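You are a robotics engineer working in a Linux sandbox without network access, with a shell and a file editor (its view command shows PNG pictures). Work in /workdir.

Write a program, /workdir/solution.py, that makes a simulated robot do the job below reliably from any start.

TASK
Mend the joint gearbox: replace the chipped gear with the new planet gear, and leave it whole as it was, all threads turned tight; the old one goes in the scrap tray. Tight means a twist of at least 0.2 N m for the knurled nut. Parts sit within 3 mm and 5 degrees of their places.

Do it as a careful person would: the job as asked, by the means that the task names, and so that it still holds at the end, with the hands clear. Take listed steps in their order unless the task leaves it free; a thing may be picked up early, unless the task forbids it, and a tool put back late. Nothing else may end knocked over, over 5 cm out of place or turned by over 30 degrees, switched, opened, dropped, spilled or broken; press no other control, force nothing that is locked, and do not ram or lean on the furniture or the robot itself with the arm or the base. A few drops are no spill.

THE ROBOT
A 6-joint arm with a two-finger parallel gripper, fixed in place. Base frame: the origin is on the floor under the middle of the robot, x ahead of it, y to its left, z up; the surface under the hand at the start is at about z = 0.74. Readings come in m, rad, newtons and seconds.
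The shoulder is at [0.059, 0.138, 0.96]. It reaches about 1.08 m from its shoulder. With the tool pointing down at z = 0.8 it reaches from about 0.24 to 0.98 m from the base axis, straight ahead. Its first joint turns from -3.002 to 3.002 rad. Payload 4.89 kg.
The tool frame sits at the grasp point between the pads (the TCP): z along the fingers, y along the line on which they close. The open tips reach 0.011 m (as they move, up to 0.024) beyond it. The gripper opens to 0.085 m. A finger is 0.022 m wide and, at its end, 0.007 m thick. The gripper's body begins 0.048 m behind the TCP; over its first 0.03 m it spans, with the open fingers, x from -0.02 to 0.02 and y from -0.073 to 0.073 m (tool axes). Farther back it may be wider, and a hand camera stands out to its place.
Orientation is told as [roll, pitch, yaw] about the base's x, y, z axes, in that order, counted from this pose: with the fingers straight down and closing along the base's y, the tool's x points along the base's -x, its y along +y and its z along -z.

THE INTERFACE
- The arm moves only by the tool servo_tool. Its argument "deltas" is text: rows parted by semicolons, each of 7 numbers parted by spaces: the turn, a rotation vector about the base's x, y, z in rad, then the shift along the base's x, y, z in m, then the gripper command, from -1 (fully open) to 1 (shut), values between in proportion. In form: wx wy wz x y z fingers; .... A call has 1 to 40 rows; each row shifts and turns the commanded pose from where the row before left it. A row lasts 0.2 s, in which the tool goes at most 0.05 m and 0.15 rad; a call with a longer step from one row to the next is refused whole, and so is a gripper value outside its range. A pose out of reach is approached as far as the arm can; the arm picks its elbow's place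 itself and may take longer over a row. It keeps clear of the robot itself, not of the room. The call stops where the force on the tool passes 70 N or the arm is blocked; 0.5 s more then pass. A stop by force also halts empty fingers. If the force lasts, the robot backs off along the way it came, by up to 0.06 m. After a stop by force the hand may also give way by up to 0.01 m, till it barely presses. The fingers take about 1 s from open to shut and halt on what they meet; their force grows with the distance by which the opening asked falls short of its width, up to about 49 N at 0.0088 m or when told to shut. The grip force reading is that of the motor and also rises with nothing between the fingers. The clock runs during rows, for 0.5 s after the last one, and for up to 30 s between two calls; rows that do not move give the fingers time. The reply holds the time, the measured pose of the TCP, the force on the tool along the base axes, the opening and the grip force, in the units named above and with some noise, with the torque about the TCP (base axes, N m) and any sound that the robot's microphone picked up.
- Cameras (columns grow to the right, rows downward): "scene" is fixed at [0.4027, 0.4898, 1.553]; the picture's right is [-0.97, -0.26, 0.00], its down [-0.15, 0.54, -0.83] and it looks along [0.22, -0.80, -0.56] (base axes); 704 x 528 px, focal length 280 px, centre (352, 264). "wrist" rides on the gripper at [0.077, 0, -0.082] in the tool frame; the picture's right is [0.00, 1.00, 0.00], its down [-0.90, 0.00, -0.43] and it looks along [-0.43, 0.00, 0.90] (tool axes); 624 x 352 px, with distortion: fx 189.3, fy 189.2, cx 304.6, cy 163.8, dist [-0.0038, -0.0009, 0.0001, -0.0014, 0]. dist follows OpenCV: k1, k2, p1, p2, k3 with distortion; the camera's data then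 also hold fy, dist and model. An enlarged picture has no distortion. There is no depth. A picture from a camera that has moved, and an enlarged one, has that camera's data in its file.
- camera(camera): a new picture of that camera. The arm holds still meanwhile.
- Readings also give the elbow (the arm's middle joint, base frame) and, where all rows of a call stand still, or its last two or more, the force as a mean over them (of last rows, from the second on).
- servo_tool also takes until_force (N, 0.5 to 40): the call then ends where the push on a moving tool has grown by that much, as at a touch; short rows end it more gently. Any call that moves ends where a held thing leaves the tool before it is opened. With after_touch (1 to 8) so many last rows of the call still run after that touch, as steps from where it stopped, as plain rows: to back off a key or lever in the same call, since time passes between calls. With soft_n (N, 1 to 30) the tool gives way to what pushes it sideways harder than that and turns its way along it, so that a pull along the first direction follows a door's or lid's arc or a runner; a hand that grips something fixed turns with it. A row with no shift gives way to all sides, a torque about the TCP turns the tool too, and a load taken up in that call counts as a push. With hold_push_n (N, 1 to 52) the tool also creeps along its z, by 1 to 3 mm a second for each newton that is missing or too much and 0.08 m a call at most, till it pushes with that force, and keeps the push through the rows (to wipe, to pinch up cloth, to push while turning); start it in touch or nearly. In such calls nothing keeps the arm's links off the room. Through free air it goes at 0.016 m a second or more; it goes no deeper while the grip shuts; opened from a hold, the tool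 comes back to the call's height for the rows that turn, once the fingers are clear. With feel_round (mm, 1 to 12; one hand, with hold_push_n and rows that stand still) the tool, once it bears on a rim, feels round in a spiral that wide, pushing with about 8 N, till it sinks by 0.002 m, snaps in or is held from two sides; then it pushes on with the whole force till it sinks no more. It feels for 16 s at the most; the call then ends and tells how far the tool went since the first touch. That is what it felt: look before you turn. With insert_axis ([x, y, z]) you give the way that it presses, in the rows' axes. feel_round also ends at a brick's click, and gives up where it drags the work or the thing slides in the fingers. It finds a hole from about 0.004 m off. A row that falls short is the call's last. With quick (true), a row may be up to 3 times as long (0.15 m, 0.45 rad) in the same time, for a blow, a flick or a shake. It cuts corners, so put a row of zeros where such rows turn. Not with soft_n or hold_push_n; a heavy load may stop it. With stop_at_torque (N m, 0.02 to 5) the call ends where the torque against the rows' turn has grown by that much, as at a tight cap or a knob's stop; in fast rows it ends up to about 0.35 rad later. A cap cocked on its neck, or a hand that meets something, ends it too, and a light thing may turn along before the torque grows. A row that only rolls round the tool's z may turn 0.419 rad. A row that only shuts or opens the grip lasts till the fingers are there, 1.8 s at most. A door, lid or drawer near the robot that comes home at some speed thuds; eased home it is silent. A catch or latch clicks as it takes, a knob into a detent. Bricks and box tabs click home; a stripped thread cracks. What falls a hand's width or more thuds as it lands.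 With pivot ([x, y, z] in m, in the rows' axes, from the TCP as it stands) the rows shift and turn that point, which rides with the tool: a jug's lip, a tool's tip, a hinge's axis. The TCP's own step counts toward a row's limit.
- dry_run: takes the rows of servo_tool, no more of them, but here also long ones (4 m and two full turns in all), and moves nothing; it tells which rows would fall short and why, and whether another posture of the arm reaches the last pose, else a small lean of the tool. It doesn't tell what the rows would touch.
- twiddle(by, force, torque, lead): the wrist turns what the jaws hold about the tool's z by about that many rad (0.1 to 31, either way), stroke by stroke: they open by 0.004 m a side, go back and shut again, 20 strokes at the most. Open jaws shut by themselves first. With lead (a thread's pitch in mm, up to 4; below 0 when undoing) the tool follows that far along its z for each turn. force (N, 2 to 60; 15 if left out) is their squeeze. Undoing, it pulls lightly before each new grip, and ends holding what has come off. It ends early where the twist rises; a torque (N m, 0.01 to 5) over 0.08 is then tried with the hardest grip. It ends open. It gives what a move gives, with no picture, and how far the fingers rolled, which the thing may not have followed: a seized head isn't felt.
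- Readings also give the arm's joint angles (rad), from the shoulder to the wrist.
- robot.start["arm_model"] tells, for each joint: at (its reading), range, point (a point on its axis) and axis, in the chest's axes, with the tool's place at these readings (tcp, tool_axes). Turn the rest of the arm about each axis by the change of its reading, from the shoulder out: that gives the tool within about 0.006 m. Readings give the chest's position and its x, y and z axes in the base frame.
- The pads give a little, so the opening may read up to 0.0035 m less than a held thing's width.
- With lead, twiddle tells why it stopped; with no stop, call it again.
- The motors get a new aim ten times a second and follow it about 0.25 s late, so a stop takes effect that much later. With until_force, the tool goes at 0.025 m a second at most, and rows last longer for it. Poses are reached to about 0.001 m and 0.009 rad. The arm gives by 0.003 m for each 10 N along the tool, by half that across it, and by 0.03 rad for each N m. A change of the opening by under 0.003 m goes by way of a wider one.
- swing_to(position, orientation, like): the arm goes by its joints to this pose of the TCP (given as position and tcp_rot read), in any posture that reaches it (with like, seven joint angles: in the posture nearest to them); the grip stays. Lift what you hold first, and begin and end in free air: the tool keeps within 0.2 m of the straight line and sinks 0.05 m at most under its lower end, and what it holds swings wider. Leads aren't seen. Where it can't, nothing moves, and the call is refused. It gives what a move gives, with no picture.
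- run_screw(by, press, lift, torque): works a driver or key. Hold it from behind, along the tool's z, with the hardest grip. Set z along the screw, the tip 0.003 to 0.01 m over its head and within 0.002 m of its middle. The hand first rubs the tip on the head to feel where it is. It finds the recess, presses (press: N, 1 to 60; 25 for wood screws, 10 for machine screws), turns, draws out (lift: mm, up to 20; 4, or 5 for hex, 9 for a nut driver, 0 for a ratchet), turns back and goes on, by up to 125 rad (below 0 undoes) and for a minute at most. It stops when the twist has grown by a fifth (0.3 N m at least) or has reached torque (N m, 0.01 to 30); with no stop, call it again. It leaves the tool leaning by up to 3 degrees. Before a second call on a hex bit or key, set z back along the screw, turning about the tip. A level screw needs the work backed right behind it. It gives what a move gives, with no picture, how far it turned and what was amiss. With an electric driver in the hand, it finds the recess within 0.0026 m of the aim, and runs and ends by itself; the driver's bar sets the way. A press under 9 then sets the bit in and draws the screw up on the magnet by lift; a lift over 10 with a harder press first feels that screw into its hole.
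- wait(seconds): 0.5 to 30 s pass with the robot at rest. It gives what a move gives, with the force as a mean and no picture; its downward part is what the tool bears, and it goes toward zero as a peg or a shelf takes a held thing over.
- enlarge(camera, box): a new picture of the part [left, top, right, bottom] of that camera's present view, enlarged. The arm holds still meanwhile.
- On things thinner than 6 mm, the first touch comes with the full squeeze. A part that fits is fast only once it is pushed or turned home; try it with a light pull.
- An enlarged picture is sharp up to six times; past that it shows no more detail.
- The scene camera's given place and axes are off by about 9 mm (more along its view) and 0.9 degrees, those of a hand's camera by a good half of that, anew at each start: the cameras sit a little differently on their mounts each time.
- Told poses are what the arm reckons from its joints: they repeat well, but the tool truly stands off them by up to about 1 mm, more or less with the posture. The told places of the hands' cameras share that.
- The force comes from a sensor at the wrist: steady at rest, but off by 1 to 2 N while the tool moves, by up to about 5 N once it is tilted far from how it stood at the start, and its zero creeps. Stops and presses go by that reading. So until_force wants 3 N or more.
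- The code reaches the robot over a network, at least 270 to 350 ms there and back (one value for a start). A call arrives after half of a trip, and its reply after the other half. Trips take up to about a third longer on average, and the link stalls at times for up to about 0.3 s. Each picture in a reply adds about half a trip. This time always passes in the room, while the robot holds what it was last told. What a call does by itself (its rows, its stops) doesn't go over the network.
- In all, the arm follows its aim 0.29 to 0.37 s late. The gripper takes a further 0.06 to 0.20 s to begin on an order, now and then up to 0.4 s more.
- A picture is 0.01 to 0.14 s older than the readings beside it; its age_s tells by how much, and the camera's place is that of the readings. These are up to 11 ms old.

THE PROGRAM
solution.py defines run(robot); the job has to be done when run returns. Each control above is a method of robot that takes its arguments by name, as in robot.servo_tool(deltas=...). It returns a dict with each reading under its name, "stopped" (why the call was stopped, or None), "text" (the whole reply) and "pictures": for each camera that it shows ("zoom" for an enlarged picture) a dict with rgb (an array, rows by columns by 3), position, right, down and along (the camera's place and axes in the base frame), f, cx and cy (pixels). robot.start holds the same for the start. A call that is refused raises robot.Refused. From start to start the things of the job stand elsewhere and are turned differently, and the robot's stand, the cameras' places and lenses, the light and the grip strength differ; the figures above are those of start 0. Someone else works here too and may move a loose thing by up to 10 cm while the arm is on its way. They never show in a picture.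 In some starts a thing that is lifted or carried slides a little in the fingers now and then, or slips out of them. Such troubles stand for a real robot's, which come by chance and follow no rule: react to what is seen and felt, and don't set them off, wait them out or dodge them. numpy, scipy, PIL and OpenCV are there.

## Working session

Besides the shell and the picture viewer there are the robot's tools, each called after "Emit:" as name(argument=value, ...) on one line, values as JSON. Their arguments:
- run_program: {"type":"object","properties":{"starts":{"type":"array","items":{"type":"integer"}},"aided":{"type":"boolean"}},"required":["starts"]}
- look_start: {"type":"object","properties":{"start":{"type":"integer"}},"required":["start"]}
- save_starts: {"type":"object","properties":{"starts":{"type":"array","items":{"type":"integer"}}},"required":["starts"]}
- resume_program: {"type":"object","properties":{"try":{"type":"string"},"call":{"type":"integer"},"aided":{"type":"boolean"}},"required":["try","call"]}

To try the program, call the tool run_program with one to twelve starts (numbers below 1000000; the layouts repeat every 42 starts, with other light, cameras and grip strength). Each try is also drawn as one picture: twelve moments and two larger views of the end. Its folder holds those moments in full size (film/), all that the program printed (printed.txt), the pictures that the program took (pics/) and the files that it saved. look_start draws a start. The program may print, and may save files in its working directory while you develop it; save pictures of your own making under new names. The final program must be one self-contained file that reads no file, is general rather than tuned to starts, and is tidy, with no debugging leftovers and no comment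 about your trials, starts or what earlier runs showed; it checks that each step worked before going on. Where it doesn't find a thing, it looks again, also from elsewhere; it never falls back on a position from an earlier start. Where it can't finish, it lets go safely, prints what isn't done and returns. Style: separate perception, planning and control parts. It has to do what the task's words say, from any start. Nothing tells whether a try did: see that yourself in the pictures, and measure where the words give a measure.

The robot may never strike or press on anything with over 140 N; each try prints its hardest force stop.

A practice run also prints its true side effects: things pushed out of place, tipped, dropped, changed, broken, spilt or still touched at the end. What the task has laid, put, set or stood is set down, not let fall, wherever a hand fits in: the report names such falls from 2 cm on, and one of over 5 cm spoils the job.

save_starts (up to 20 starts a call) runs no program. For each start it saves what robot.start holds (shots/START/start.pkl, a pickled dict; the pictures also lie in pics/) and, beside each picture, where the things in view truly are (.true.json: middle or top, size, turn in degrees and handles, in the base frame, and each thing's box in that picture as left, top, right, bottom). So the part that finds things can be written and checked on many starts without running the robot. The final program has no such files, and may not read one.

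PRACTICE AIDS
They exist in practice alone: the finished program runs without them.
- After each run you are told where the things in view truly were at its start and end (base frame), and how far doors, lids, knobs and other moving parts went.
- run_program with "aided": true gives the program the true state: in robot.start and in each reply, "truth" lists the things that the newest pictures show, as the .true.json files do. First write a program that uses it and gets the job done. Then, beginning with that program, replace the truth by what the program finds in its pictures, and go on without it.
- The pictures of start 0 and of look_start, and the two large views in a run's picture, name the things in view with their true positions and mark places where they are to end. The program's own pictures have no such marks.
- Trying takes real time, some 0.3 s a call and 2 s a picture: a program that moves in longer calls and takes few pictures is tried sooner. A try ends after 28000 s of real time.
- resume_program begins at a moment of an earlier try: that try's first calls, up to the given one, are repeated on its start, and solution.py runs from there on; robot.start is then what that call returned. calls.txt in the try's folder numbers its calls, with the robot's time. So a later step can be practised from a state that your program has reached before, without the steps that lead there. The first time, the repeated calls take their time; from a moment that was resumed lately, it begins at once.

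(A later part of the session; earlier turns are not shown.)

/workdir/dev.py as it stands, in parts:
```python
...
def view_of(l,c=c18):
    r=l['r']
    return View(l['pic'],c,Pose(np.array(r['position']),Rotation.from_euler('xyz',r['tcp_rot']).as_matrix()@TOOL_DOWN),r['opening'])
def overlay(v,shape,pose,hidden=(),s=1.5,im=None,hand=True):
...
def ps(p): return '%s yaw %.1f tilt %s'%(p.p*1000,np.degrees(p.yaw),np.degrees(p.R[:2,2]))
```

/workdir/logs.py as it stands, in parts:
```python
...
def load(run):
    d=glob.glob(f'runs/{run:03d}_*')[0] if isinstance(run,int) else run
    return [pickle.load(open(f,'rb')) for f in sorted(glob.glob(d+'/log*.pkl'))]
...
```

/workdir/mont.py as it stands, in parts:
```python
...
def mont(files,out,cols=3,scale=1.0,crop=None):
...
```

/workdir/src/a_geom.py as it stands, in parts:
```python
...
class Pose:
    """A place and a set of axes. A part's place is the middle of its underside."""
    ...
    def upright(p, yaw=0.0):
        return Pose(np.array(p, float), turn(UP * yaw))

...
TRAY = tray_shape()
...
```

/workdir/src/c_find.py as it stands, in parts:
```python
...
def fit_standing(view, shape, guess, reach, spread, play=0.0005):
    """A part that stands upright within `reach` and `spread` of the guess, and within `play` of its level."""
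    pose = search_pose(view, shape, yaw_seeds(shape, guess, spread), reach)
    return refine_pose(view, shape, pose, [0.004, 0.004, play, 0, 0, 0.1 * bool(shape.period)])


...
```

```bash
cd /workdir && cat src/f_job.py
```

```text
# ======================================================================================
# The job
# ======================================================================================

ATTEMPTS = 6
GOOD_FIT = 0.5
TOUCH = 8.0             # N
RUN_DOWN_TORQUE = 0.15  # N m
TIGHT_TORQUE = 0.35     # N m


class Job:
    def __init__(self, robot):
        self.robot = robot
        self.arm = Arm(robot)
        self.eyes = Eyes(robot, self.arm)
        self.bench = self.cover = self.ring = self.old_gear = self.new_gear = self.tray = None
        self.nuts, self.planets = [], []
        self.load = self.grip = None    # the part in the hand, and its pose in the tool's frame
        self.ring_phase = 0.0           # how the planets stood when the ring came off

    def steps(self):
        yield 'find the gearbox, the new gear and the scrap tray', self.take_stock
        for k in range(3):
            yield f'take off nut {k + 1}', lambda k=k: self.take_off_nut(self.nuts[k])
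        yield 'take off the bearing cover', lambda: self.take_off(self.cover)
        yield 'take off the ring gear', lambda: self.take_off(self.ring)
        yield 'put the chipped gear in the scrap tray', self.scrap_old_gear
        yield 'put in the new planet gear', self.fit_new_gear
        yield 'put back the ring gear', self.fit_ring
        yield 'put back the bearing cover', lambda: self.bring(self.cover, self.put_in_seat)
        for k in range(3):
            yield f'put back nut {k + 1} and turn it tight', lambda k=k: self.fit_nut(self.nuts[k])

    # ---- getting about

    def travel(self, goal):
        """Goes to a pose over all that is known to be in the way; ends higher if the pose is not clear."""
        arm = self.arm
        cloud = hand_cloud(arm.opening)
        if self.load:
            cloud = np.vstack([cloud, self.grip.apply(self.load.shape.cloud)])
        relief = Relief(self.bench, 0.006, without=self.load)
        height = relief.clearing_height(arm.aim, goal, cloud) + 0.012
        if flat_distance(arm.aim.p, goal.p) > 0.04:
            height = max(height, self.bench.level + 0.075)
        if arm.aim.p[2] < height - 0.002:
            arm.rise(height - arm.aim.p[2])
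        arm.move(Pose(at_height(goal.p, max(height, goal.p[2])), goal.R))
        end = max(relief.clearing_height(goal, goal, cloud) + 0.008, goal.p[2])
        if end < height - 0.005:
            arm.move(Pose(at_height(goal.p, end), goal.R))

    def overview(self, sideways=0.0):
        """A picture of the table round the gearbox."""
        self.travel(Pose.tool(self.bench.gearbox.p + [-0.14, sideways, 0.33]))
        return self.eyes.look()

    # ---- finding things

    def take_stock(self):
        hub = self.find_gearbox()
        for _ in range(2):
            views = []
            for pose in calibration_poses(hub.p + UP * RING.height):
                self.arm.move(pose)
                views.append(self.eyes.look_at(RING_HUB, hub, 0.02))
            calibration = calibrate_mount(views, hub)
            if calibration:
                break
        else:
            raise Failure("the hand's camera could not be calibrated")
        self.eyes.mount_error, hub = calibration
        guess = hub.shifted(UP * (COVER_LEVEL - PLATE_LEVEL))
        cover = fit_standing(self.eyes.look_at(COVER, guess), COVER, guess, 0.003, np.pi)
        if cover.support < 0.35:
            raise Failure('the bearing cover is not on the gearbox')
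        gearbox = Pose.upright(hub.p - UP * PLATE_LEVEL, cover.pose.yaw)
        self.bench = Bench(gearbox)
        self.ring = self.bench.add(RING, gearbox.shifted(UP * PLATE_LEVEL))
        self.cover = self.bench.add(COVER, gearbox.shifted(UP * COVER_LEVEL))
        self.nuts = [self.bench.add(NUT, gearbox @ Pose.upright(stud)) for stud in STUDS]
        self.new_gear, self.tray = self.bench.add(NEW_GEAR, gearbox), self.bench.add(TRAY, gearbox)
        for sideways in (0.0, -0.15, 0.15):
            if self.note_loose_things(self.overview(sideways)):
                return
        raise Failure('the new gear or the scrap tray is nowhere to be seen')

    def find_gearbox(self):
        """The rough pose of the ring gear in the closed gearbox."""
        start = self.arm.aim
        for yaw in (None, 0.6, -0.6, 0.0):
            if yaw is None:
                views = [self.eyes.start_view, View(self.robot.start['pictures']['scene'])]
            else:
                self.arm.move(Pose.tool(start.p if yaw else [0.5, 0.15, start.p[2]], yaw))
                views = [self.eyes.look()]
            for spot in (gearbox_spot(view, TABLE_LEVEL) for view in views):
                if spot is None:
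                    continue
                self.arm.move(Pose.tool(spot + [-0.04, 0, 0.31]))
                spot = gearbox_spot(self.eyes.look(), TABLE_LEVEL)
                if spot is None:
                    continue
                guess = Pose.upright(spot + UP * PLATE_LEVEL)
                ring = fit_standing(self.eyes.look_at(RING, guess, 0.05), RING, guess, 0.035, 0, play=0.004)
                if ring.support > 0.3:
                    return Pose.upright(at_height(ring.pose.p, guess.p[2]))
        raise Failure('the gearbox is nowhere to be seen')

    def places_on_table(self, view, part):
        """Where a picture shows something like the part on the table, nearest to its last place first."""
        others = [other.pose.p for other in self.bench.parts if other is not part and other.shape is part.shape]
        places = [place for place in spots(view, part.shape, self.bench.level)
                  if 0.095 < flat_distance(place, self.bench.gearbox.p) < 0.5 and np.hypot(*place[:2]) < REACH
                  and all(flat_distance(place, other) > 0.015 for other in others)]
        return sorted(places, key=lambda place: flat_distance(place, part.pose.p))

    def note_loose_things(self, view):
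        """Notes roughly where the new gear and the tray stand now, and tells whether both were seen."""
        seen = 0
        for part in (self.new_gear, self.tray):
            for place in self.places_on_table(view, part):
                fit = fit_standing(view, part.shape, Pose.upright(place, part.pose.yaw), 0.012, np.pi)
                if fit.support > 0.35:
                    part.pose, seen = fit.pose, seen + 1
                    break
        return seen == 2

    def examine(self, part, play=0.001):
        """Looks closely where a part is thought to stand, and tells whether it does."""
        shape = part.shape
        self.arm.open_to(shape.grip_width + JAW_ROOM)
        grasp = plan_grasp(self.bench, part, self.grasp_yaw(part)) or Pose.tool(part.pose.p + UP * 0.08)
        self.travel(grasp.shifted(UP * HOVER))
        fit = fit_standing(self.eyes.look_at(shape, part.pose, 0.012), shape, part.pose, 0.01, np.pi, play)
        if fit.support > GOOD_FIT:
            part.pose = fit.pose
        return fit.support > GOOD_FIT

    def locate(self, part):
        """Finds a part, also if it has fallen or someone has moved it."""
        if self.examine(part):
            return
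        last = part.pose
        for sideways in (0.0, -0.15, 0.15):
            self.arm.open_to(WIDE_OPEN)
            part.pose = last
            for place in self.places_on_table(self.overview(sideways), part)[:3]:
                part.pose = Pose.upright(place, last.yaw)
                if self.examine(part):
                    return
        raise Failure(f'the {part.shape.name} is nowhere to be seen')

    def read_planets(self):
        """Looks into the open gearbox: for each pin, how well a whole and a chipped gear fit what is on it."""
        self.arm.open_to(WIDE_OPEN)
        gearbox = self.bench.gearbox
        self.travel(Pose.tool(gearbox.p + [0.03, 0, 0.16]))
        view = self.eyes.look(gearbox.apply(PINS), 0.028)
        return [[fit_standing(view, shape, gearbox @ Pose.upright(pin), 0.003, np.pi) for shape in (NEW_GEAR, OLD_GEAR)]
                for pin in PINS]

    def planet_phase(self, fits):
        """How the whole planets are turned; they all stand alike, as they mesh with one sun."""
        yaws = [whole.pose.yaw for whole, _ in fits if whole.support > GOOD_FIT]
        if len(yaws) < 2:
            raise Failure('the planet gears are not on their pins')
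        return np.angle(np.mean(np.exp(2j * np.pi * np.array(yaws) / NEW_GEAR.period))) * NEW_GEAR.period / (2 * np.pi)

    # ---- taking things up and putting them down

    def grasp_yaw(self, part):
        """The hand's yaw on a part with which it will stand best in the gearbox."""
        if part.seat is None or part.shape.period < THIRD:
            return part.seat_yaw
        return wrap(part.seat_yaw + part.pose.yaw - part.seat.yaw)

    def reach_round(self, part):
        """Finds a part and lowers the open fingers round it."""
        self.locate(part)
        grasp = plan_grasp(self.bench, part, self.grasp_yaw(part))
        if grasp is None:
            raise Failure(f'there is no room to grip the {part.shape.name}')
        if part.seat is None:
            part.seat, part.seat_yaw = part.pose, grasp.tool_yaw
        self.travel(grasp.shifted(UP * 0.025))
        if self.arm.feel_to(grasp.p[2], TOUCH) and self.arm.tool.p[2] > grasp.p[2] + 0.002:
            raise Mishap('the fingers met something on the way down')

    def take_hold(self, part):
        self.arm.take_hold(part.shape.grip_width)
        self.load, self.grip = part, self.arm.tool.inverse() @ part.pose
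        self.grip.p[1] = 0

    def let_go(self):
        part, pose = self.load, self.arm.tool @ self.grip
        part.pose = Pose.upright(pose.p, pose.yaw)
        self.arm.open_to(part.shape.grip_width + JAW_ROOM)
        self.load = None

    def check_grip(self):
        """Measures how the part sits in the fingers now."""
        guess = self.arm.tool @ self.grip
        fit = fit_held(self.eyes.look_at(self.load.shape, guess, 0.008), self.load.shape, guess)
        if fit.support < GOOD_FIT:
            raise Mishap('it sits badly in the fingers')
        self.grip = self.arm.tool.inverse() @ fit.pose

    def bring(self, part, put):
        """Takes a part and puts it somewhere, starting over when something goes wrong on the way."""
        for _ in range(ATTEMPTS):
            try:
                if self.load is not part:
                    self.reach_round(part)
                    self.take_hold(part)
                    self.arm.rise(0.012 if part.pose.p[2] < self.bench.level + 0.02 else 0.03, 0.004)
                return put(part)
            except Mishap as mishap:
                print(f'The {part.shape.name}: {mishap}. Trying again.')
                self.free_hand()
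        raise Failure(f'the {part.shape.name} could not be moved')

    def free_hand(self):
        """After a mishap: sets down what is still held, and draws the hand back."""
        if self.load and self.arm.held_width:
            try:
                self.set_down(self.load, self.parking_spot(self.load))
            except Mishap:
                pass
        elif not self.load:
            self.arm.open_to(max(self.arm.opening + JAW_ROOM, self.arm.asked_opening))
        self.load = None
        self.arm.rise(0.03)

    def parking_spot(self, part):
        for sideways in (0.0, 0.15, -0.15):
            view = self.overview(sideways)
            self.note_loose_things(view)
            spot = plan_parking(self.bench, part, *bare_table(view, self.bench.gearbox.p, self.bench.solids(self.load)))
            if spot is not None:
                return spot
        raise Failure(f'there is no room on the table for the {part.shape.name}')

    def set_down(self, part, spot):
        """Lowers the held part onto a spot until it bears, and lets go."""
        goal = Pose.tool(spot, wrap(self.arm.aim.tool_yaw)) @ Pose.upright(-self.grip.p)
        self.travel(goal.shifted(UP * 0.015))
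        if not self.arm.feel_to(goal.p[2] - 0.008, TOUCH) or self.arm.tool.p[2] > goal.p[2] + 0.011:
            raise Mishap('it did not come to rest where it should')
        self.let_go()
        part.pose.p[2] = spot[2]

    def put_in_seat(self, part):
        arm = self.arm
        self.travel(plan_seating(part, self.grip))
        height = arm.aim.p[2]
        for _ in range(3):
            self.check_grip()
            goal = plan_seating(part, self.grip)
            arm.move(Pose(at_height(goal.p, height), goal.R))
            if self.press_home(part):
                break
            arm.rise(height - arm.aim.p[2], 0.005)
        else:
            raise Mishap('it does not go into its seat')
        self.let_go()
        part.pose = part.seat
        if not self.examine(part, play=0.003) or np.linalg.norm(part.pose.p - part.seat.p) > 0.0025:
            raise Mishap('it does not sit in its place')

    def press_home(self, part):
        """Lowers the held part into its seat, feeling for the way where it catches; tells whether it is home."""
        arm, shape = self.arm, part.shape

        def way_left():
            return (arm.tool @ self.grip).p[2] - part.seat.p[2]

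        for attempt in range(4):
            arm.feel_to(arm.aim.p[2] - way_left() - 0.004, 10)
            if way_left() > 0.002:
                self.check_grip()
            if way_left() < 0.002:
                return True
            if attempt == 3:
                return False
            if way_left() < shape.mesh_depth:
                arm.waggle(0.002 / shape.radius)
            else:
                arm.feel_for_hole()

    # ---- the steps

    def take_off(self, part):
        spot = self.parking_spot(part)
        self.bring(part, lambda part: self.set_down(part, spot))

    def take_off_nut(self, nut):
        spot = self.parking_spot(nut)
        try:
            self.reach_round(nut)
            self.unscrew(nut)
        except Mishap as mishap:
            print(f'The {NUT.name}: {mishap}. Trying again.')
            self.free_hand()
        self.bring(nut, lambda part: self.set_down(part, spot))

    def unscrew(self, nut):
        """Undoes a nut stroke by stroke, until a light pull lifts it."""
        arm, turned = self.arm, 0.0
        low, full = arm.aim.p[2], 2 * arm.WRIST_END
        nut.seat = nut.seat.shifted(UP * THREAD_LENGTH)
        for count in range(14):
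            lead = min(turned / (2 * np.pi) * THREAD_PITCH, THREAD_LENGTH)
            arm.wind_back(1, NUT.grip_width + 0.009, low + lead)
            if count in (0, 9):
                turned += arm.stroke(0.4, 0.0, 1.5, step=0.05)[0]
                turned += arm.stroke(full - 0.4, 0.0, 1.5)[0]
            else:
                turned += arm.stroke(full, NUT.grip_width - 0.004, 1.5)[0]
            if turned / (2 * np.pi) * THREAD_PITCH < THREAD_LENGTH:
                continue
            nut.pose = nut.seat
            self.take_hold(nut)
            if not arm.feel_to(arm.aim.p[2] + 0.008, 5):
                arm.rise(0.012, 0.004)
                arm.send(arm.roll_rows(arm.wrist - arm.reading['joint angles'][0]))
                return
            self.load = None
        raise Failure('a nut does not come off')

    def fit_nut(self, nut):
        self.bring(nut, self.put_in_seat)
        self.reach_round(nut)
        self.screw_down(nut)

    def screw_down(self, nut):
        """Runs a nut down with a light grip, which cannot overtighten it, and tightens it with a firm one."""
        arm, turned = self.arm, 0.0
        high, full = arm.aim.p[2], 2 * arm.WRIST_END
        home = nut.seat.shifted(-UP * THREAD_LENGTH)
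        for count in range(14):
            lead = min(turned / (2 * np.pi) * THREAD_PITCH, THREAD_LENGTH)
            arm.wind_back(-1, NUT.grip_width + 0.009, high - lead)
            if count == 0:
                arm.send([arm.jaw_row(NUT.grip_width - 0.004), arm.row(shift=-UP * 0.001)])
            angle, stopped = arm.stroke(-full, NUT.grip_width - 0.004, RUN_DOWN_TORQUE)
            turned -= angle
            if not stopped and count < 8:
                continue
            arm.open_to(NUT.grip_width + 0.009)
            arm.send(arm.roll_rows(arm.wrist - arm.reading['joint angles'][0] + 0.4))
            if arm.stroke(-0.7, 0.0, TIGHT_TORQUE, step=0.02)[1]:
                break
        else:
            raise Failure('a nut does not come tight')
        arm.open_to(NUT.grip_width + JAW_ROOM)
        nut.pose = home
        if not self.examine(nut, play=0.003) or abs(nut.pose.p[2] - home.p[2]) > 0.002:
            raise Failure('a nut is tight before it is down')

    def scrap_old_gear(self):
        fits = self.read_planets()
        self.ring_phase = self.planet_phase(fits)
        index = int(np.argmax([chipped.support - whole.support for whole, chipped in fits]))
        if fits[index][1].support < 0.35:
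            raise Failure('no gear looks chipped')
        self.planets = [self.bench.add(NEW_GEAR, whole.pose) for k, (whole, _) in enumerate(fits) if k != index]
        self.old_gear = self.bench.add(OLD_GEAR, fits[index][1].pose)
        self.old_gear.seat_yaw = wrap(bearing(self.bench.gearbox.p - self.old_gear.pose.p))
        self.bring(self.old_gear, self.put_in_tray)

    def find_tray(self):
        for sideways in (0.0, -0.15, 0.15, None):
            self.travel(Pose.tool(self.tray.pose.p + [0.02, 0, 0.14]))
            fit = fit_standing(self.eyes.look_at(TRAY, self.tray.pose, 0.03), TRAY, self.tray.pose, 0.025, np.pi)
            if fit.support > GOOD_FIT:
                self.tray.pose = fit.pose
                return
            if sideways is not None:
                self.note_loose_things(self.overview(sideways))
        raise Failure('the scrap tray is nowhere to be seen')

    def put_in_tray(self, part):
        self.find_tray()
        self.bench.parts.remove(self.tray)
        try:
            self.set_down(part, at_height(self.tray.pose.p, self.bench.level + TRAY_FLOOR))
        finally:
            self.bench.parts.append(self.tray)
        self.find_tray()

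    def fit_new_gear(self):
        gear = self.new_gear
        gear.seat = Pose.upright(self.old_gear.seat.p, self.planet_phase(self.read_planets()))
        gear.seat_yaw = self.old_gear.seat_yaw
        self.bring(gear, self.put_in_seat)

    def fit_ring(self):
        """The ring has three times a planet's teeth, so it follows a third of what the planets have turned."""
        turned = wrap(self.planet_phase(self.read_planets()) - self.ring_phase, NEW_GEAR.period)
        self.ring.seat = self.ring.seat @ Pose.upright(np.zeros(3), np.clip(turned / 3, -0.04, 0.04))
        self.bring(self.ring, self.put_in_seat)

    def withdraw(self):
        """Sets down what is held and takes the hand clear."""
        if self.load:
            self.free_hand()
        self.arm.open_to(max(self.arm.asked_opening, self.arm.opening + JAW_ROOM))
        if self.bench:
            self.travel(Pose.tool(self.bench.gearbox.p + [-0.14, 0, 0.3]))


def run(robot):
    job = Job(robot)
    steps = list(job.steps())
    try:
        while steps:
            steps[0][1]()
            steps.pop(0)
        print('The gearbox is mended.')
    except (Failure, robot.Refused) as failure:
        print(f'Stopped: {failure}. Not done: ' + '; '.join(name for name, _ in steps) + '.')
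    try:
        job.withdraw()
    except (Failure, robot.Refused) as failure:
        print(f'The hand could not be taken clear: {failure}.')
```

```bash
cd /workdir && cat tail_dev.py dev.py logs.py mont.py tune.py; ls runs
```

```text
# ---- development logging
import pickle, sys
np.set_printoptions(precision=1, suppress=True, linewidth=200)
_STD=('time:','position:','tcp_rot:','contact_force:','torque:','opening:','grasp_force:','joint angles','elbow','chest','joints allow','mean force')
_S=dict(n=0,call=0,truth=None,job=None)
def _ps(p): return '%s y%.1f t%s'%(p.p*1000,np.degrees(p.yaw),np.degrees(p.R[:2,2]))
def _who():
    f=sys._getframe(2); n=[]
    while f and len(n)<4:
        if f.f_code.co_name not in('send','move','<lambda>','run','_run','<listcomp>','look_at','g'): n.append(f.f_code.co_name)
        f=f.f_back
    return '<'.join(n[:3])
class _Robot:
    def __init__(s,r): s.r=r; s.start=r.start; s.Refused=r.Refused
    def servo_tool(s,**k):
        _S['call']+=1
        r=s.r.servo_tool(**k)
        print('#%d'%_S['call'],'t%.0f'%r['time'],_who(),np.array(r['position'])*1000,np.degrees(r['tcp_rot']),'F',np.array(r['contact_force']),'Tz',r['torque'][2],'o%.1f/%.0f'%(r['opening']*1000,r['grasp_force']),'|'.join(l[:110] for l in r['text'].split('\n') if not l.startswith(_STD)),flush=True)
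        return r
    def enlarge(s,**k):
        _S['call']+=1
        r=s.r.enlarge(**k); _S['truth']=r.get('truth'); return r
    def __getattr__(s,n): return getattr(s.r,n)
_look=Eyes.look
def _look2(self,*a,**k):
    v=_look(self,*a,**k); _S['n']+=1; v.n=_S['n']
    pickle.dump(dict(tag=_who(),pic=v.picture,r={k:x for k,x in self.arm.reading.items() if k not in('pictures','truth')},truth=_S['truth'],c=self.mount_error,call=_S['call']),open('log%03d.pkl'%_S['n'],'wb'))
    return v
Eyes.look=_look2
def _wrapfit(f):
    def g(view,shape,guess,*a,**k):
        r=f(view,shape,guess,*a,**k); t=''
        c=[x for x in _S['truth'] or [] if x['name']==shape.name and 'centre' in x]
        if c:
            x=min(c,key=lambda x:np.linalg.norm(np.array(x['centre'])-r.pose.p)); t='TRUE %s z%s y%s t%s'%(np.array(x['centre'][:2])*1000,x['foot_top_z'][0],x['yaw'],x['tilt'])
        print('   L%d'%getattr(view,'n',0),f.__name__,shape.name,_ps(r.pose),'S%.2f'%r.support,'d',(r.pose.p-guess.p)*1000,t,flush=True)
        return r
    return g
fit_standing=_wrapfit(fit_standing); fit_held=_wrapfit(fit_held)
_cal=calibrate_mount
def calibrate_mount(*a):
    r=_cal(*a); print('CAL',r and (r[0]*1000,r[1].p*1000)); return r
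_run=run
def run(robot): _run(_Robot(robot))
import glob,pickle,sys,time
src=''.join(open(f).read() for f in sorted(glob.glob('/workdir/src/[a-z]_*.py')))
exec(compile(src,'all','exec'))
from logs import load,bgr
from mont import mont
np.set_printoptions(precision=2,suppress=True,linewidth=200)
c18=np.load('/workdir/c18.npy')[:6]
def view_of(l,c=c18):
    r=l['r']
    return View(l['pic'],c,Pose(np.array(r['position']),Rotation.from_euler('xyz',r['tcp_rot']).as_matrix()@TOOL_DOWN),r['opening'])
def overlay(v,shape,pose,hidden=(),s=1.5,im=None,hand=True):
    if im is None:
        im=cv2.resize(np.ascontiguousarray(v.rgb[:,:,::-1]).astype(np.uint8),None,fx=s,fy=s,interpolation=cv2.INTER_CUBIC)
        if hand:
            cs,_=cv2.findContours(cv2.resize(v.hand_mask,None,fx=s,fy=s),cv2.RETR_LIST,cv2.CHAIN_APPROX_NONE)
            cv2.drawContours(im,cs,-1,(255,0,255))
    if pose is not None:
        e=visible_edges(v,shape,pose,hidden)
        for p in v.project(pose.apply(e.points)): cv2.circle(im,tuple(np.round(((p+.5)*s-.5)*16).astype(int)),12,(0,255,0),-1,cv2.LINE_AA,4)
    return im
def ps(p): return '%s yaw %.1f tilt %s'%(p.p*1000,np.degrees(p.yaw),np.degrees(p.R[:2,2]))
import glob,pickle,cv2,numpy as np
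from mont import mont
def load(run):
    d=glob.glob(f'runs/{run:03d}_*')[0] if isinstance(run,int) else run
    return [pickle.load(open(f,'rb')) for f in sorted(glob.glob(d+'/log*.pkl'))]
def bgr(l): return np.ascontiguousarray(l['pic']['rgb'][:,:,::-1])
import sys,cv2,numpy as np
def mont(files,out,cols=3,scale=1.0,crop=None):
    ims=[]
    for f in files:
        im=cv2.imread(f) if isinstance(f,str) else f
        if crop: im=im[crop[1]:crop[3],crop[0]:crop[2]]
        if scale!=1: im=cv2.resize(im,None,fx=scale,fy=scale,interpolation=cv2.INTER_CUBIC if scale>1 else cv2.INTER_AREA)
        ims.append(im)
    h=max(i.shape[0] for i in ims); w=max(i.shape[1] for i in ims)
    rows=(len(ims)+cols-1)//cols
    M=np.zeros((rows*h,cols*w,3),np.uint8)
    for k,i in enumerate(ims):
        M[k//cols*h:k//cols*h+i.shape[0],k%cols*w:k%cols*w+i.shape[1]]=i
    cv2.imwrite(out,M)
if __name__=='__main__':
    mont(sys.argv[4:],sys.argv[1],int(sys.argv[2]),float(sys.argv[3]))
from dev import *
from scipy.optimize import minimize
A=load(7);B=load(8)
C=np.array([0.6402,0.2774,0])
def cost(v,sh,pose,lee):
    f=refine_pose(v,sh,pose,lee)
    e=visible_edges(v,sh,f.pose); t,s=nearest_edges(v,e,f.pose,4)
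    m=np.sum((v.project(f.pose.apply(e.points))-t)*e.normals,1)
    return np.mean(np.where(s>0.025,np.log1p(m**2),2.5)),f
def tune(make,x0,cases,lee,steps,rounds=4):
    views=[view_of(l) for l,_,_ in cases]
    poses=[search_pose(v,make(*x0),[Pose.upright(p,np.radians(y))],0.004) for v,(l,p,y) in zip(views,cases)]
    def total(x):
        r=[cost(v,make(*x),p,lee) for v,p in zip(views,poses)]
        return np.mean([c for c,_ in r]),[f for _,f in r]
    x=np.array(x0,float); best,fits=total(x); steps=np.array(steps,float)
    for r in range(rounds):
        for i in range(len(x)):
            for s in (1,-1):
                moved=False
                while True:
                    y=x.copy(); y[i]+=s*steps[i]; c,f=total(y)
                    if c<best-1e-4: x,best,fits,moved=y,c,f,True
                    else: break
                if moved: break
        poses[:]=[f.pose for f in fits]
        print(r,best,x,flush=True)
        if r%2: steps/=2
    for f,(l,_,_) in zip(fits,cases): print(l['tag'],ps(f.pose),'%.2f'%f.support)
    return x
if sys.argv[1]=='nut':
    def make(r,zb,zt,rh,zh):
        return Shape('n',[lathe((r,zb),(r,zt)),lathe((7.5,0),(7.5,zb))],'light',-1,[hole(rh,zh,'light',-1)],height=0.016)
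    cases=[(A[14],[0.6003,0.209,0.84],0),(A[26],[0.6003,0.346,0.84],0),(A[20],[0.719,0.2774,0.84],0),(A[19],[0.479,0.257,0.74],0),(A[25],[0.479,0.327,0.74],0),(A[31],[0.479,0.397,0.74],0)]
    for l,_,_ in cases: print(l['tag'],l['r']['position'],[t['centre'] for t in l['truth'] if 'nut' in t['name']])
    tune(make,[12.7,6,16,3.3,16],cases,[.005,.005,0,0,0,0],[.2,.5,.4,.2,.4])
if sys.argv[1]=='gear':
    def make(rr,zt,rh,zh,w1,w2,w3,tip,zs,hr,hz):
        tooth = mirrored(*[(x,y,z) for x,y in ((14,w1),(16.5,w2),(18,w2-0.2),(19.6,w3),(tip,.35)) for z in (0,zs)],(14, 0.8, zt), (19, 0.5, zt))
        solids = [lathe((rr, 0), (rr, zt-.7), (rr-.7, zt)), lathe((hr, zt), (hr, hz-.8), (hr-.8, hz)), *around(tooth, 12)]
        return Shape('g', solids, 'blue', 1, [hole(rh, zh, 'light', -1)], period=np.pi / 6,height=0.023)
    cases=[(B[7],[0.405,0.18,0.74],98.6),(B[8],[0.405,0.18,0.74],99),(B[9],[0.604,0.276,0.8265],106)]
    tune(make,[14.5,10,3.3,21.5,1.8,2.3,1.3,20.9,7.5,8,22.5],cases,[.005,.005,0,0,0,.1],[.2,.4,.2,.4,.2,.2,.2,.2,.5,.2,.4])
if sys.argv[1]=='ring':
    def make(r,h,w,z0,z1,hr,hz,br,bz):
        spoke=mirrored(*[(x,w,z) for x in (10,57) for z in (z0,z1)])
        rim=lathe((r,0),(r,h),count=72)
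        return Shape('r',[rim,lathe((hr,z0),(hr,hz))]+around(spoke,3),'orange',1,[hole(br,bz,'light',-1)],period=THIRD,height=0.066)
    def make(r,h,w,z0,z1,hr,hz,br,bz,c0,c1):
        hub = lathe((hr, z0), (hr, hz-1), (hr-1, hz))
        spokes = around(slab([(10, w), (48, w)], z0, z1), 3)
        return Shape('ring gear', 'orange', 'orange', 1, [hub, *spokes], rims=[lathe((r-c0, 0), (r,c0+.01),(r, h-c1-.01),(r-c1,h), count=72)],
                 marks=[hole(br, bz, 'light', -1)], period=THIRD)
    cases=[(A[39],[0.67,0.517,0.74],0),(A[38],[0.6693,0.5172,0.7478],0),(A[36],[0.6395,0.277,0.798],0),(A[37],[0.6395,0.277,0.798],0),(B[12],[0.6394,0.2774,0.8368],0)]
    for l,_,_ in cases: print(l['tag'],l['r']['position'],[(t['centre'],t['foot_top_z']) for t in l['truth'] if 'ring gear'==t['name']])
    tune(make,[63.8,32,5.5,26,32,14,66,4.3,65,0.4,0.8],cases,[.005,.005,0.002,0,0,.1],[.2,.4,.2,.5,.4,.2,.4,.2,.4,.4,.4])
002_start1
003_start18
004_start18
005_start18
006_start18
007_start18
008_start18
009_start1
009_start12
010_start1
```

```bash
cd /workdir && cat tail_x.py; cat runs/010_start1/printed.txt | cut -c1-220 | head -120; ls runs/010_start1; grep -n "screw_down" runs/009_start1/printed.txt | cut -c1-250 | head -40
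```

```text
def run(robot):
    class R:
        start=dict(robot.start)
    arm=Arm(robot); arm.asked_opening=0.0345
    tot=0
    for rnd in range(4):
        arm.send([arm.jaw_row(0.0345)]+arm.roll_rows(arm.wrist-arm.reading['joint angles'][0]+0.6))
        arm.send([arm.jaw_row(0.0)])
        print('grip',arm.reading['torque'],arm.reading['grasp_force'])
        for i in range(14):
            arm.send(arm.roll_rows(-0.09,0.031))
            r=arm.reading; tot+=0.09
            print('%.2f'%tot,r['torque'][2],r['opening'],[l for l in r['text'].split('\n') if 'heard' in l],end=' ')
            if i%4==1:
                t=robot.enlarge(camera='wrist',box=[250,150,350,250]).get('truth')
                print([(x['yaw'],x['foot_top_z'][0]) for x in t if x['name']=='knurled nut' and x['centre'][0]>0.8 and x['centre'][2]>0.8],end='')
            print()
    arm.send([arm.jaw_row(0.0345)])
grip [0.16, -0.1, -0.01] 44.5
0.09 0.01 0.0256 [] 
0.18 0.11 0.0256 [] [(-137.0, 0.84)]
0.27 0.16 0.0256 [] 
0.36 0.14 0.0256 [] 
0.45 0.18 0.0256 [] 
0.54 0.21 0.0256 [] [(-157.0, 0.84)]
0.63 0.31 0.0256 [] 
0.72 0.52 0.0256 [] 
0.81 0.38 0.0256 [] 
0.90 0.37 0.026 [] [(-169.0, 0.84)]
0.99 0.3 0.026 [] 
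1.08 0.18 0.0256 [] 
1.17 0.19 0.0252 [] 
1.26 0.46 0.0252 [] [(-170.0, 0.84)]
grip [0.27, 0.2, -0.09] 43.9
1.35 0.15 0.0256 [] 
1.44 0.37 0.0252 [] [(-171.0, 0.84)]
1.53 0.54 0.0256 [] 
1.62 0.43 0.0256 [] 
1.71 0.4 0.026 [] 
1.80 0.17 0.026 [] [(-173.0, 0.84)]
1.89 0.2 0.0256 [] 
1.98 0.3 0.0252 [] 
2.07 0.27 0.0252 [] 
2.16 0.53 0.0256 [] [(-175.0, 0.84)]
2.25 0.4 0.026 [] 
2.34 0.34 0.026 [] 
2.43 0.25 0.0256 [] 
2.52 0.22 0.0252 [] [(-176.0, 0.84)]
grip [-0.31, -0.18, 0.06] 43.5
2.61 0.06 0.026 [] 
2.70 0.13 0.0256 [] [(-177.0, 0.84)]
2.79 0.34 0.0252 [] 
2.88 0.51 0.0252 [] 
2.97 0.45 0.0256 [] 
3.06 0.3 0.026 [] [(-178.0, 0.84)]
3.15 0.27 0.026 [] 
3.24 0.22 0.0256 [] 
3.33 0.27 0.0252 [] 
3.42 0.48 0.0252 [] [(-179.0, 0.84)]
3.51 0.48 0.0256 [] 
3.60 0.39 0.026 [] 
3.69 0.32 0.026 [] 
3.78 0.23 0.0256 [] [(180.0, 0.84)]
grip [0.09, -0.05, -0.04] 43.6
3.87 0.31 0.026 [] 
3.96 0.18 0.026 [] [(180.0, 0.84)]
4.05 0.17 0.0256 [] 
4.14 0.41 0.0252 [] 
4.23 0.42 0.0256 [] 
4.32 0.45 0.0256 [] [(178.0, 0.84)]
4.41 0.39 0.026 [] 
4.50 0.27 0.0256 [] 
4.59 0.04 0.0256 [] 
4.68 0.34 0.0252 [] [(178.0, 0.84)]
4.77 0.57 0.0252 [] 
4.86 0.52 0.0256 [] 
4.95 0.41 0.026 [] 
5.04 0.27 0.026 [] [(176.0, 0.84)]
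calls.txt
film
film.png
pics
printed.txt
solution.py
264:#243 t526 wind_back<screw_down<fit_nut [818.3 177.4 872.9] [  0.   -0.1 166.5] F [-0.5  0.2  0.2] Tz -0.01 o34.4/0 
265:#244 t528 screw_down<fit_nut<<module> [818.4 177.6 873. ] [  0.   -0.1 166.4] F [-0.1  0.7  3. ] Tz -0.01 o26.0/17 
266:#245 t532 stroke<screw_down<fit_nut [818.5 177.1 872.2] [  -0.1   -0.3 -160. ] F [-0.4 -0.3  1.1] Tz 0.01 o26.0/16 
267:#246 t536 wind_back<screw_down<fit_nut [818.9 177.6 872.4] [  0.2  -0.1 166.7] F [-1.1  0.3 -0.1] Tz -0.02 o34.8/0 
268:#247 t541 stroke<screw_down<fit_nut [818.7 177.3 871.6] [   0.2   -0.1 -160.1] F [ 2.1 -0.5  0.6] Tz 0.02 o25.6/16 
269:#248 t545 wind_back<screw_down<fit_nut [819.  177.5 871.3] [  0.1  -0.3 166.7] F [-0.2  0.4 -0.1] Tz -0.01 o34.8/0 
270:#249 t550 stroke<screw_down<fit_nut [819.  177.6 870.5] [   0.2   -0.1 -159.9] F [-0.5  0.3 -1.2] Tz -0.03 o25.6/16 
271:#250 t556 wind_back<screw_down<fit_nut [818.7 177.8 870.3] [  0.1  -0.1 166.6] F [-0.2  0.5  0.1] Tz 0.0 o34.4/0 
272:#251 t561 stroke<screw_down<fit_nut [818.6 177.3 869.5] [   0.2   -0.2 -159.9] F [0.  0.1 0.1] Tz -0.03 o25.2/16 
273:#252 t567 wind_back<screw_down<fit_nut [818.8 177.4 869.4] [  0.2  -0.2 166.4] F [-1.  -0.4  0.1] Tz 0.0 o34.4/0 
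274:#253 t572 stroke<screw_down<fit_nut [819.  177.4 868.3] [   0.    -0.2 -160. ] F [-0.9  0.4  0.6] Tz 0.01 o25.2/17 
275:#254 t577 wind_back<screw_down<fit_nut [818.8 177.8 868.6] [  0.1  -0.2 166.4] F [-0.5 -0.1  0.1] Tz 0.0 o34.4/0 
276:#255 t582 stroke<screw_down<fit_nut [818.3 177.4 867.8] [   0.1   -0.1 -159.9] F [ 0.  -0.3  0.3] Tz -0.03 o25.6/17 
277:#256 t588 wind_back<screw_down<fit_nut [818.5 177.9 867.9] [  0.2  -0.2 166.3] F [0.5 0.3 0.4] Tz -0.01 o34.8/0 
278:#257 t591 stroke<screw_down<fit_nut [818.5 177.8 866.5] [  0.1  -0.2 -49.7] F [-0.9  0.2  0.4] Tz -0.06 o25.2/17 stopped in row 12: the torque grew by the amount asked; the commanded pose is now the measured one
279:#258 t593 open_to<screw_down<fit_nut [819.4 177.  868. ] [  0.   -0.2 -49.1] F [-0.7 -0.1  0.3] Tz 0.01 o34.4/0 
280:#259 t594 screw_down<fit_nut<<module> [819.4 177.  867.9] [ 0.1 -0.2 23.2] F [-0.4 -0.2  0. ] Tz -0.02 o34.4/0 
281:#260 t606 stroke<screw_down<fit_nut [819.3 177.4 867.8] [  0.   -0.3 -16.6] F [-0.4  0.9  0.5] Tz 0.23 o25.2/44 
282:#261 t610 wind_back<screw_down<fit_nut [819.2 177.3 867.7] [  0.2  -0.4 166.2] F [-0.1  0.4  0.3] Tz 0.01 o34.4/0 
283:#262 t611 stroke<screw_down<fit_nut [819.  177.5 867.9] [  0.2  -0.5 151. ] F [-2.3  0.9  0.6] Tz -0.03 o25.2/16 stopped in row 4: the torque grew by the amount asked; the commanded pose is now the measured one
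284:#263 t613 open_to<screw_down<fit_nut [818.9 177.5 867.9] [  0.1  -0.5 153.8] F [-0.3  0.5  0.2] Tz -0.01 o34.8/0 
285:#264 t615 screw_down<fit_nut<<module> [819.  177.4 868.1] [ 0.  -0.5 23. ] F [-0.6  0.3  0. ] Tz -0.02 o34.8/0 
286:#265 t624 stroke<screw_down<fit_nut [818.9 177.5 867.9] [ 0.  -0.5 -0.4] F [-0.8  0.   0.2] Tz 0.06 o26.0/44 stopped in row 24: the torque grew by the amount asked; the commanded pose is now the measured one
287:#266 t625 open_to<screw_down<fit_nut [819.  177.5 867.9] [ 0.  -0.5 -0.3] F [-0.1  0.6  0.3] Tz 0.0 o37.6/0 
289:#268 t627 travel<examine<screw_down [818.9 177.4 902. ] [ 0.  -0.5  0.2] F [-0.4  0.8 -0.1] Tz -0.01 o37.6/0 
311:#290 t661 wind_back<screw_down<fit_nut [700.1 246.2 872.9] [  0.3   0.  172.7] F [-0.6  0.3  0.2] Tz 0.01 o34.8/0 
312:#291 t663 screw_down<fit_nut<<module> [700.1 245.7 873. ] [  0.3   0.  172.6] F [-0.8  0.   2.7] Tz -0.02 o25.6/16 
313:#292 t667 stroke<screw_down<fit_nut [700.3 245.8 872.1] [   0.2   -0.1 -153.8] F [0.5 0.1 0.8] Tz 0.01 o25.6/16 
314:#293 t672 wind_back<screw_down<fit_nut [700.3 246.  872.4] [  0.   -0.1 173.2] F [-0.7  0.3 -0.6] Tz -0.01 o34.8/0 
315:#294 t676 stroke<screw_down<fit_nut [700.2 245.8 871.6] [   0.3    0.  -153.5] F [ 2.2 -1.3  0.8] Tz 0.01 o26.0/17 
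316:#295 t680 wind_back<screw_down<fit_nut [700.2 246.1 871.3] [  0.3  -0.1 173.1] F [-1.1  0.8 -0.1] Tz 0.0 o34.8/0 
317:#296 t686 stroke<screw_down<fit_nut [700.3 246.  870.5] [   0.2   -0.1 -153.3] F [ 0.   0.6 -0.8] Tz -0.02 o26.0/17 
318:#297 t691 wind_back<screw_down<fit_nut [700.  246.7 871.1] [  0.    0.  173.1] F [-0.5  0.4 -0.4] Tz 0.01 o34.8/0 
319:#298 t695 stroke<screw_down<fit_nut [700.  245.6 868.9] [   0.2   -0.1 -153.7] F [ 1.3 -1.9  0.3] Tz 0.02 o26.0/17 
320:#299 t700 wind_back<screw_down<fit_nut [700.  246.1 869.3] [  0.1  -0.1 173.5] F [-0.2  0.9 -0.2] Tz 0.0 o34.8/0 
321:#300 t704 stroke<screw_down<fit_nut [700.  245.6 868.6] [   0.    -0.2 -153.4] F [ 2.  -1.9  0. ] Tz 0.03 o26.0/20 
322:#301 t709 wind_back<screw_down<fit_nut [700.1 245.9 868.5] [  0.2  -0.1 173.1] F [-0.7  0.7 -0.2] Tz 0.01 o34.8/0 
323:#302 t713 stroke<screw_down<fit_nut [700.  245.9 867.7] [   0.1   -0.2 -153.6] F [ 1.1 -1.6  0.2] Tz 0.01 o25.6/17 
324:#303 t717 wind_back<screw_down<fit_nut [699.9 246.  867.6] [  0.3  -0.1 173.3] F [-0.5  0.  -0.4] Tz 0.01 o34.8/0 
325:#304 t721 stroke<screw_down<fit_nut [700.3 245.8 866.4] [  0.2  -0.2 -41. ] F [-2.8  0.3 -1. ] Tz -0.09 o25.2/16 stopped in row 12: the torque grew by the amount asked; the commanded pose is now the measured one
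```

```bash
cd /workdir && cat shots/1/*.true.json shots/1/pics/*wrist*.true.json 2>/dev/null | python3 -c "
import sys;print(sys.stdin.read()[:6000])"; nproc; free -g
```

```text
{"time_s": 0.0, "things": [{"name": "sun gear", "centre": [0.74, 0.177, 0.809], "size": [0.041, 0.041, 0.023], "yaw": -90.0, "tilt": 0, "foot_top_z": [0.798, 0.821], "box": [470, 183, 490, 199]}, {"name": "planet gear", "centre": [0.638, 0.136, 0.751], "size": [0.041, 0.041, 0.023], "yaw": 12.0, "tilt": 0, "foot_top_z": [0.74, 0.763], "box": [449, 132, 470, 149]}, {"name": "planet gear", "centre": [0.758, 0.146, 0.809], "size": [0.041, 0.041, 0.023], "yaw": -75.0, "tilt": 0, "foot_top_z": [0.798, 0.821], "box": [461, 191, 474, 204]}, {"name": "planet gear", "centre": [0.758, 0.209, 0.809], "size": [0.041, 0.041, 0.023], "yaw": -75.0, "tilt": 0, "foot_top_z": [0.798, 0.821]}, {"name": "ring gear", "centre": [0.74, 0.178, 0.831], "size": [0.13, 0.128, 0.066], "yaw": -90.0, "tilt": 0, "foot_top_z": [0.798, 0.864], "box": [448, 164, 519, 219]}, {"name": "bearing cover", "centre": [0.757, 0.177, 0.843], "size": [0.166, 0.144, 0.023], "yaw": -90.0, "tilt": 0, "foot_top_z": [0.832, 0.855], "box": [460, 177, 538, 230]}, {"name": "knurled nut", "centre": [0.819, 0.177, 0.848], "size": [0.026, 0.026, 0.016], "yaw": -90.0, "tilt": 0, "foot_top_z": [0.84, 0.856], "box": [475, 224, 490, 236]}, {"name": "knurled nut", "centre": [0.7, 0.246, 0.848], "size": [0.026, 0.026, 0.016], "yaw": -90.0, "tilt": 0, "foot_top_z": [0.84, 0.856], "box": [528, 180, 548, 193]}, {"name": "knurled nut", "centre": [0.7, 0.109, 0.848], "size": [0.026, 0.026, 0.016], "yaw": -90.0, "tilt": 0, "foot_top_z": [0.84, 0.856], "box": [464, 180, 481, 193]}, {"name": "chipped gear", "centre": [0.704, 0.176, 0.809], "size": [0.039, 0.041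, 0.023], "yaw": -75.0, "tilt": 0, "foot_top_z": [0.798, 0.821], "box": [477, 175, 496, 185]}, {"name": "scrap", "top": [0.763, -0.007, 0.744], "size": [0.124, 0.104], "yaw": -113.0}]}
2
               total        used        free      shared  buff/cache   available
Mem:               3           0           3           0           0           3
Swap:              0           0           0
```

```bash
cd /workdir && grep -n "scrap tray" runs/009_start*/printed.txt | cut -c1-200 && cat > t3.py <<'E'
from dev import *
ims=[]
for run in ('runs/009_start1','runs/009_start12'):
    L=load(run)
    for l in L:
        if l['tag'].startswith('find_tray') :
            v=view_of(l,l['c']); t=[x for x in l['truth'] if x['name']=='scrap'][0]
            print(l['tag'],t)
            g=Pose.upright([t['top'][0],t['top'][1],0.74],np.radians(t['yaw']))
            f=fit_standing(v,TRAY,g,0.01,0.1); print(ps(f.pose),f.support)
            ims.append(overlay(v,TRAY,f.pose,s=1.2))
mont(ims,'v/tray.png',2)
E
python3 t3.py
```

```text
runs/009_start1/printed.txt:23:   L12 fit_standing scrap tray [772.3  -9.3 740.3] y66.6 t[0. 0.] S0.60 d [ 7.4 -0.3 -0. ] TRUE [763.  -7.] z0.74 y-113.0 t0
runs/009_start1/printed.txt:26:   L13 fit_standing scrap tray [772.4  -9.4 740.3] y64.8 t[0. 0.] S0.62 d [ 7.5 -0.1 -0. ] TRUE [763.  -7.] z0.74 y-113.0 t0
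runs/009_start1/printed.txt:58:   L15 fit_standing scrap tray [765.5  -7.4 740.3] y64.7 t[0. 0.] S0.48 d [ 1.1  1.2 -0. ] TRUE [763.  -7.] z0.74 y-113.0 t0
runs/009_start1/printed.txt:89:   L17 fit_standing scrap tray [766.9  -8.  740.3] y65.2 t[0. 0.] S0.49 d [ 0.9  0.7 -0. ] TRUE [763.  -7.] z0.74 y-113.0 t0
runs/009_start1/printed.txt:120:   L19 fit_standing scrap tray [767.4  -7.6 740.3] y67.9 t[0. 0.] S0.50 d [ 1.1  1.1 -0. ] TRUE [763.  -7.] z0.74 y-113.0 t0
runs/009_start1/printed.txt:136:   L21 fit_standing scrap tray [771.4  -8.3 740.3] y68.0 t[0. 0.] S0.53 d [ 7.5  0.3 -0. ] TRUE [763.  -7.] z0.74 y-113.0 t0
runs/009_start1/printed.txt:168:   L25 fit_standing scrap tray [763.2  -6.1 740.1] y66.6 t[0. 0.] S0.52 d [-8.3  2.2 -0.1] TRUE [763.  -7.] z0.74 y-113.0 t0
runs/009_start1/printed.txt:174:   L26 fit_standing scrap tray [763.3  -6.4 740. ] y66.6 t[0. 0.] S0.55 d [ 0.1 -0.3 -0.2] TRUE [763.  -7.] z0.74 y-113.0 t0
runs/009_start12/printed.txt:23:   L12 fit_standing scrap tray [615.   75.4 740.4] y4.1 t[0. 0.] S0.69 d [-1.  -0.9 -0. ] TRUE [612.  80.] z0.74 y-175.0 t0
runs/009_start12/printed.txt:26:   L13 fit_standing scrap tray [615.   75.6 740.4] y4.6 t[0. 0.] S0.72 d [-1.1 -0.8 -0. ] TRUE [612.  80.] z0.74 y-175.0 t0
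runs/009_start12/printed.txt:58:   L15 fit_standing scrap tray [614.9  76.1 740.4] y4.5 t[0. 0.] S0.72 d [-1.8 -0.9 -0. ] TRUE [612.  80.] z0.74 y-175.0 t0
runs/009_start12/printed.txt:89:   L17 fit_standing scrap tray [615.1  75.5 740.4] y4.4 t[0. 0.] S0.70 d [-1.5 -1.1 -0. ] TRUE [612.  80.] z0.74 y-175.0 t0
runs/009_start12/printed.txt:120:   L19 fit_standing scrap tray [614.8  76.1 740.4] y4.5 t[0. 0.] S0.70 d [-1.2 -1.1 -0. ] TRUE [612.  80.] z0.74 y-175.0 t0
runs/009_start12/printed.txt:136:   L21 fit_standing scrap tray [615.3  77.1 740.4] y4.6 t[0. 0.] S0.65 d [-1.9 -0.5 -0. ] TRUE [612.  80.] z0.74 y-175.0 t0
runs/009_start12/printed.txt:168:   L25 fit_standing scrap tray [613.3  79.4 740.2] y4.9 t[0. 0.] S0.53 d [-2.   2.3 -0.2] TRUE [612.  80.] z0.74 y-175.0 t0
runs/009_start12/printed.txt:174:   L26 fit_standing scrap tray [613.4  79.6 739.9] y4.9 t[0. 0.] S0.57 d [ 0.1  0.2 -0.3] TRUE [612.  80.] z0.74 y-175.0 t0
find_tray<put_in_tray<bring {'name': 'scrap', 'top': [0.763, -0.007, 0.744], 'size': [0.124, 0.104], 'yaw': -113.0}
[763.11  -6.16 739.81] yaw -113.4 tilt [0. 0.] 0.5603864734299517
find_tray<put_in_tray<bring {'name': 'scrap', 'top': [0.763, -0.007, 0.744], 'size': [0.124, 0.104], 'yaw': -113.0}
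[763.27  -6.43 739.81] yaw -113.4 tilt [0. 0.] 0.5833333333333334
find_tray<put_in_tray<bring {'name': 'scrap', 'top': [0.612, 0.08, 0.744], 'size': [0.124, 0.104], 'yaw': -175.0}
[613.26  79.65 739.68] yaw -175.0 tilt [0. 0.] 0.6553398058252428
find_tray<put_in_tray<bring {'name': 'scrap', 'top': [0.612, 0.08, 0.744], 'size': [0.124, 0.104], 'yaw': -175.0}
[613.31  79.81 739.53] yaw -175.0 tilt [0. 0.] 0.81
```

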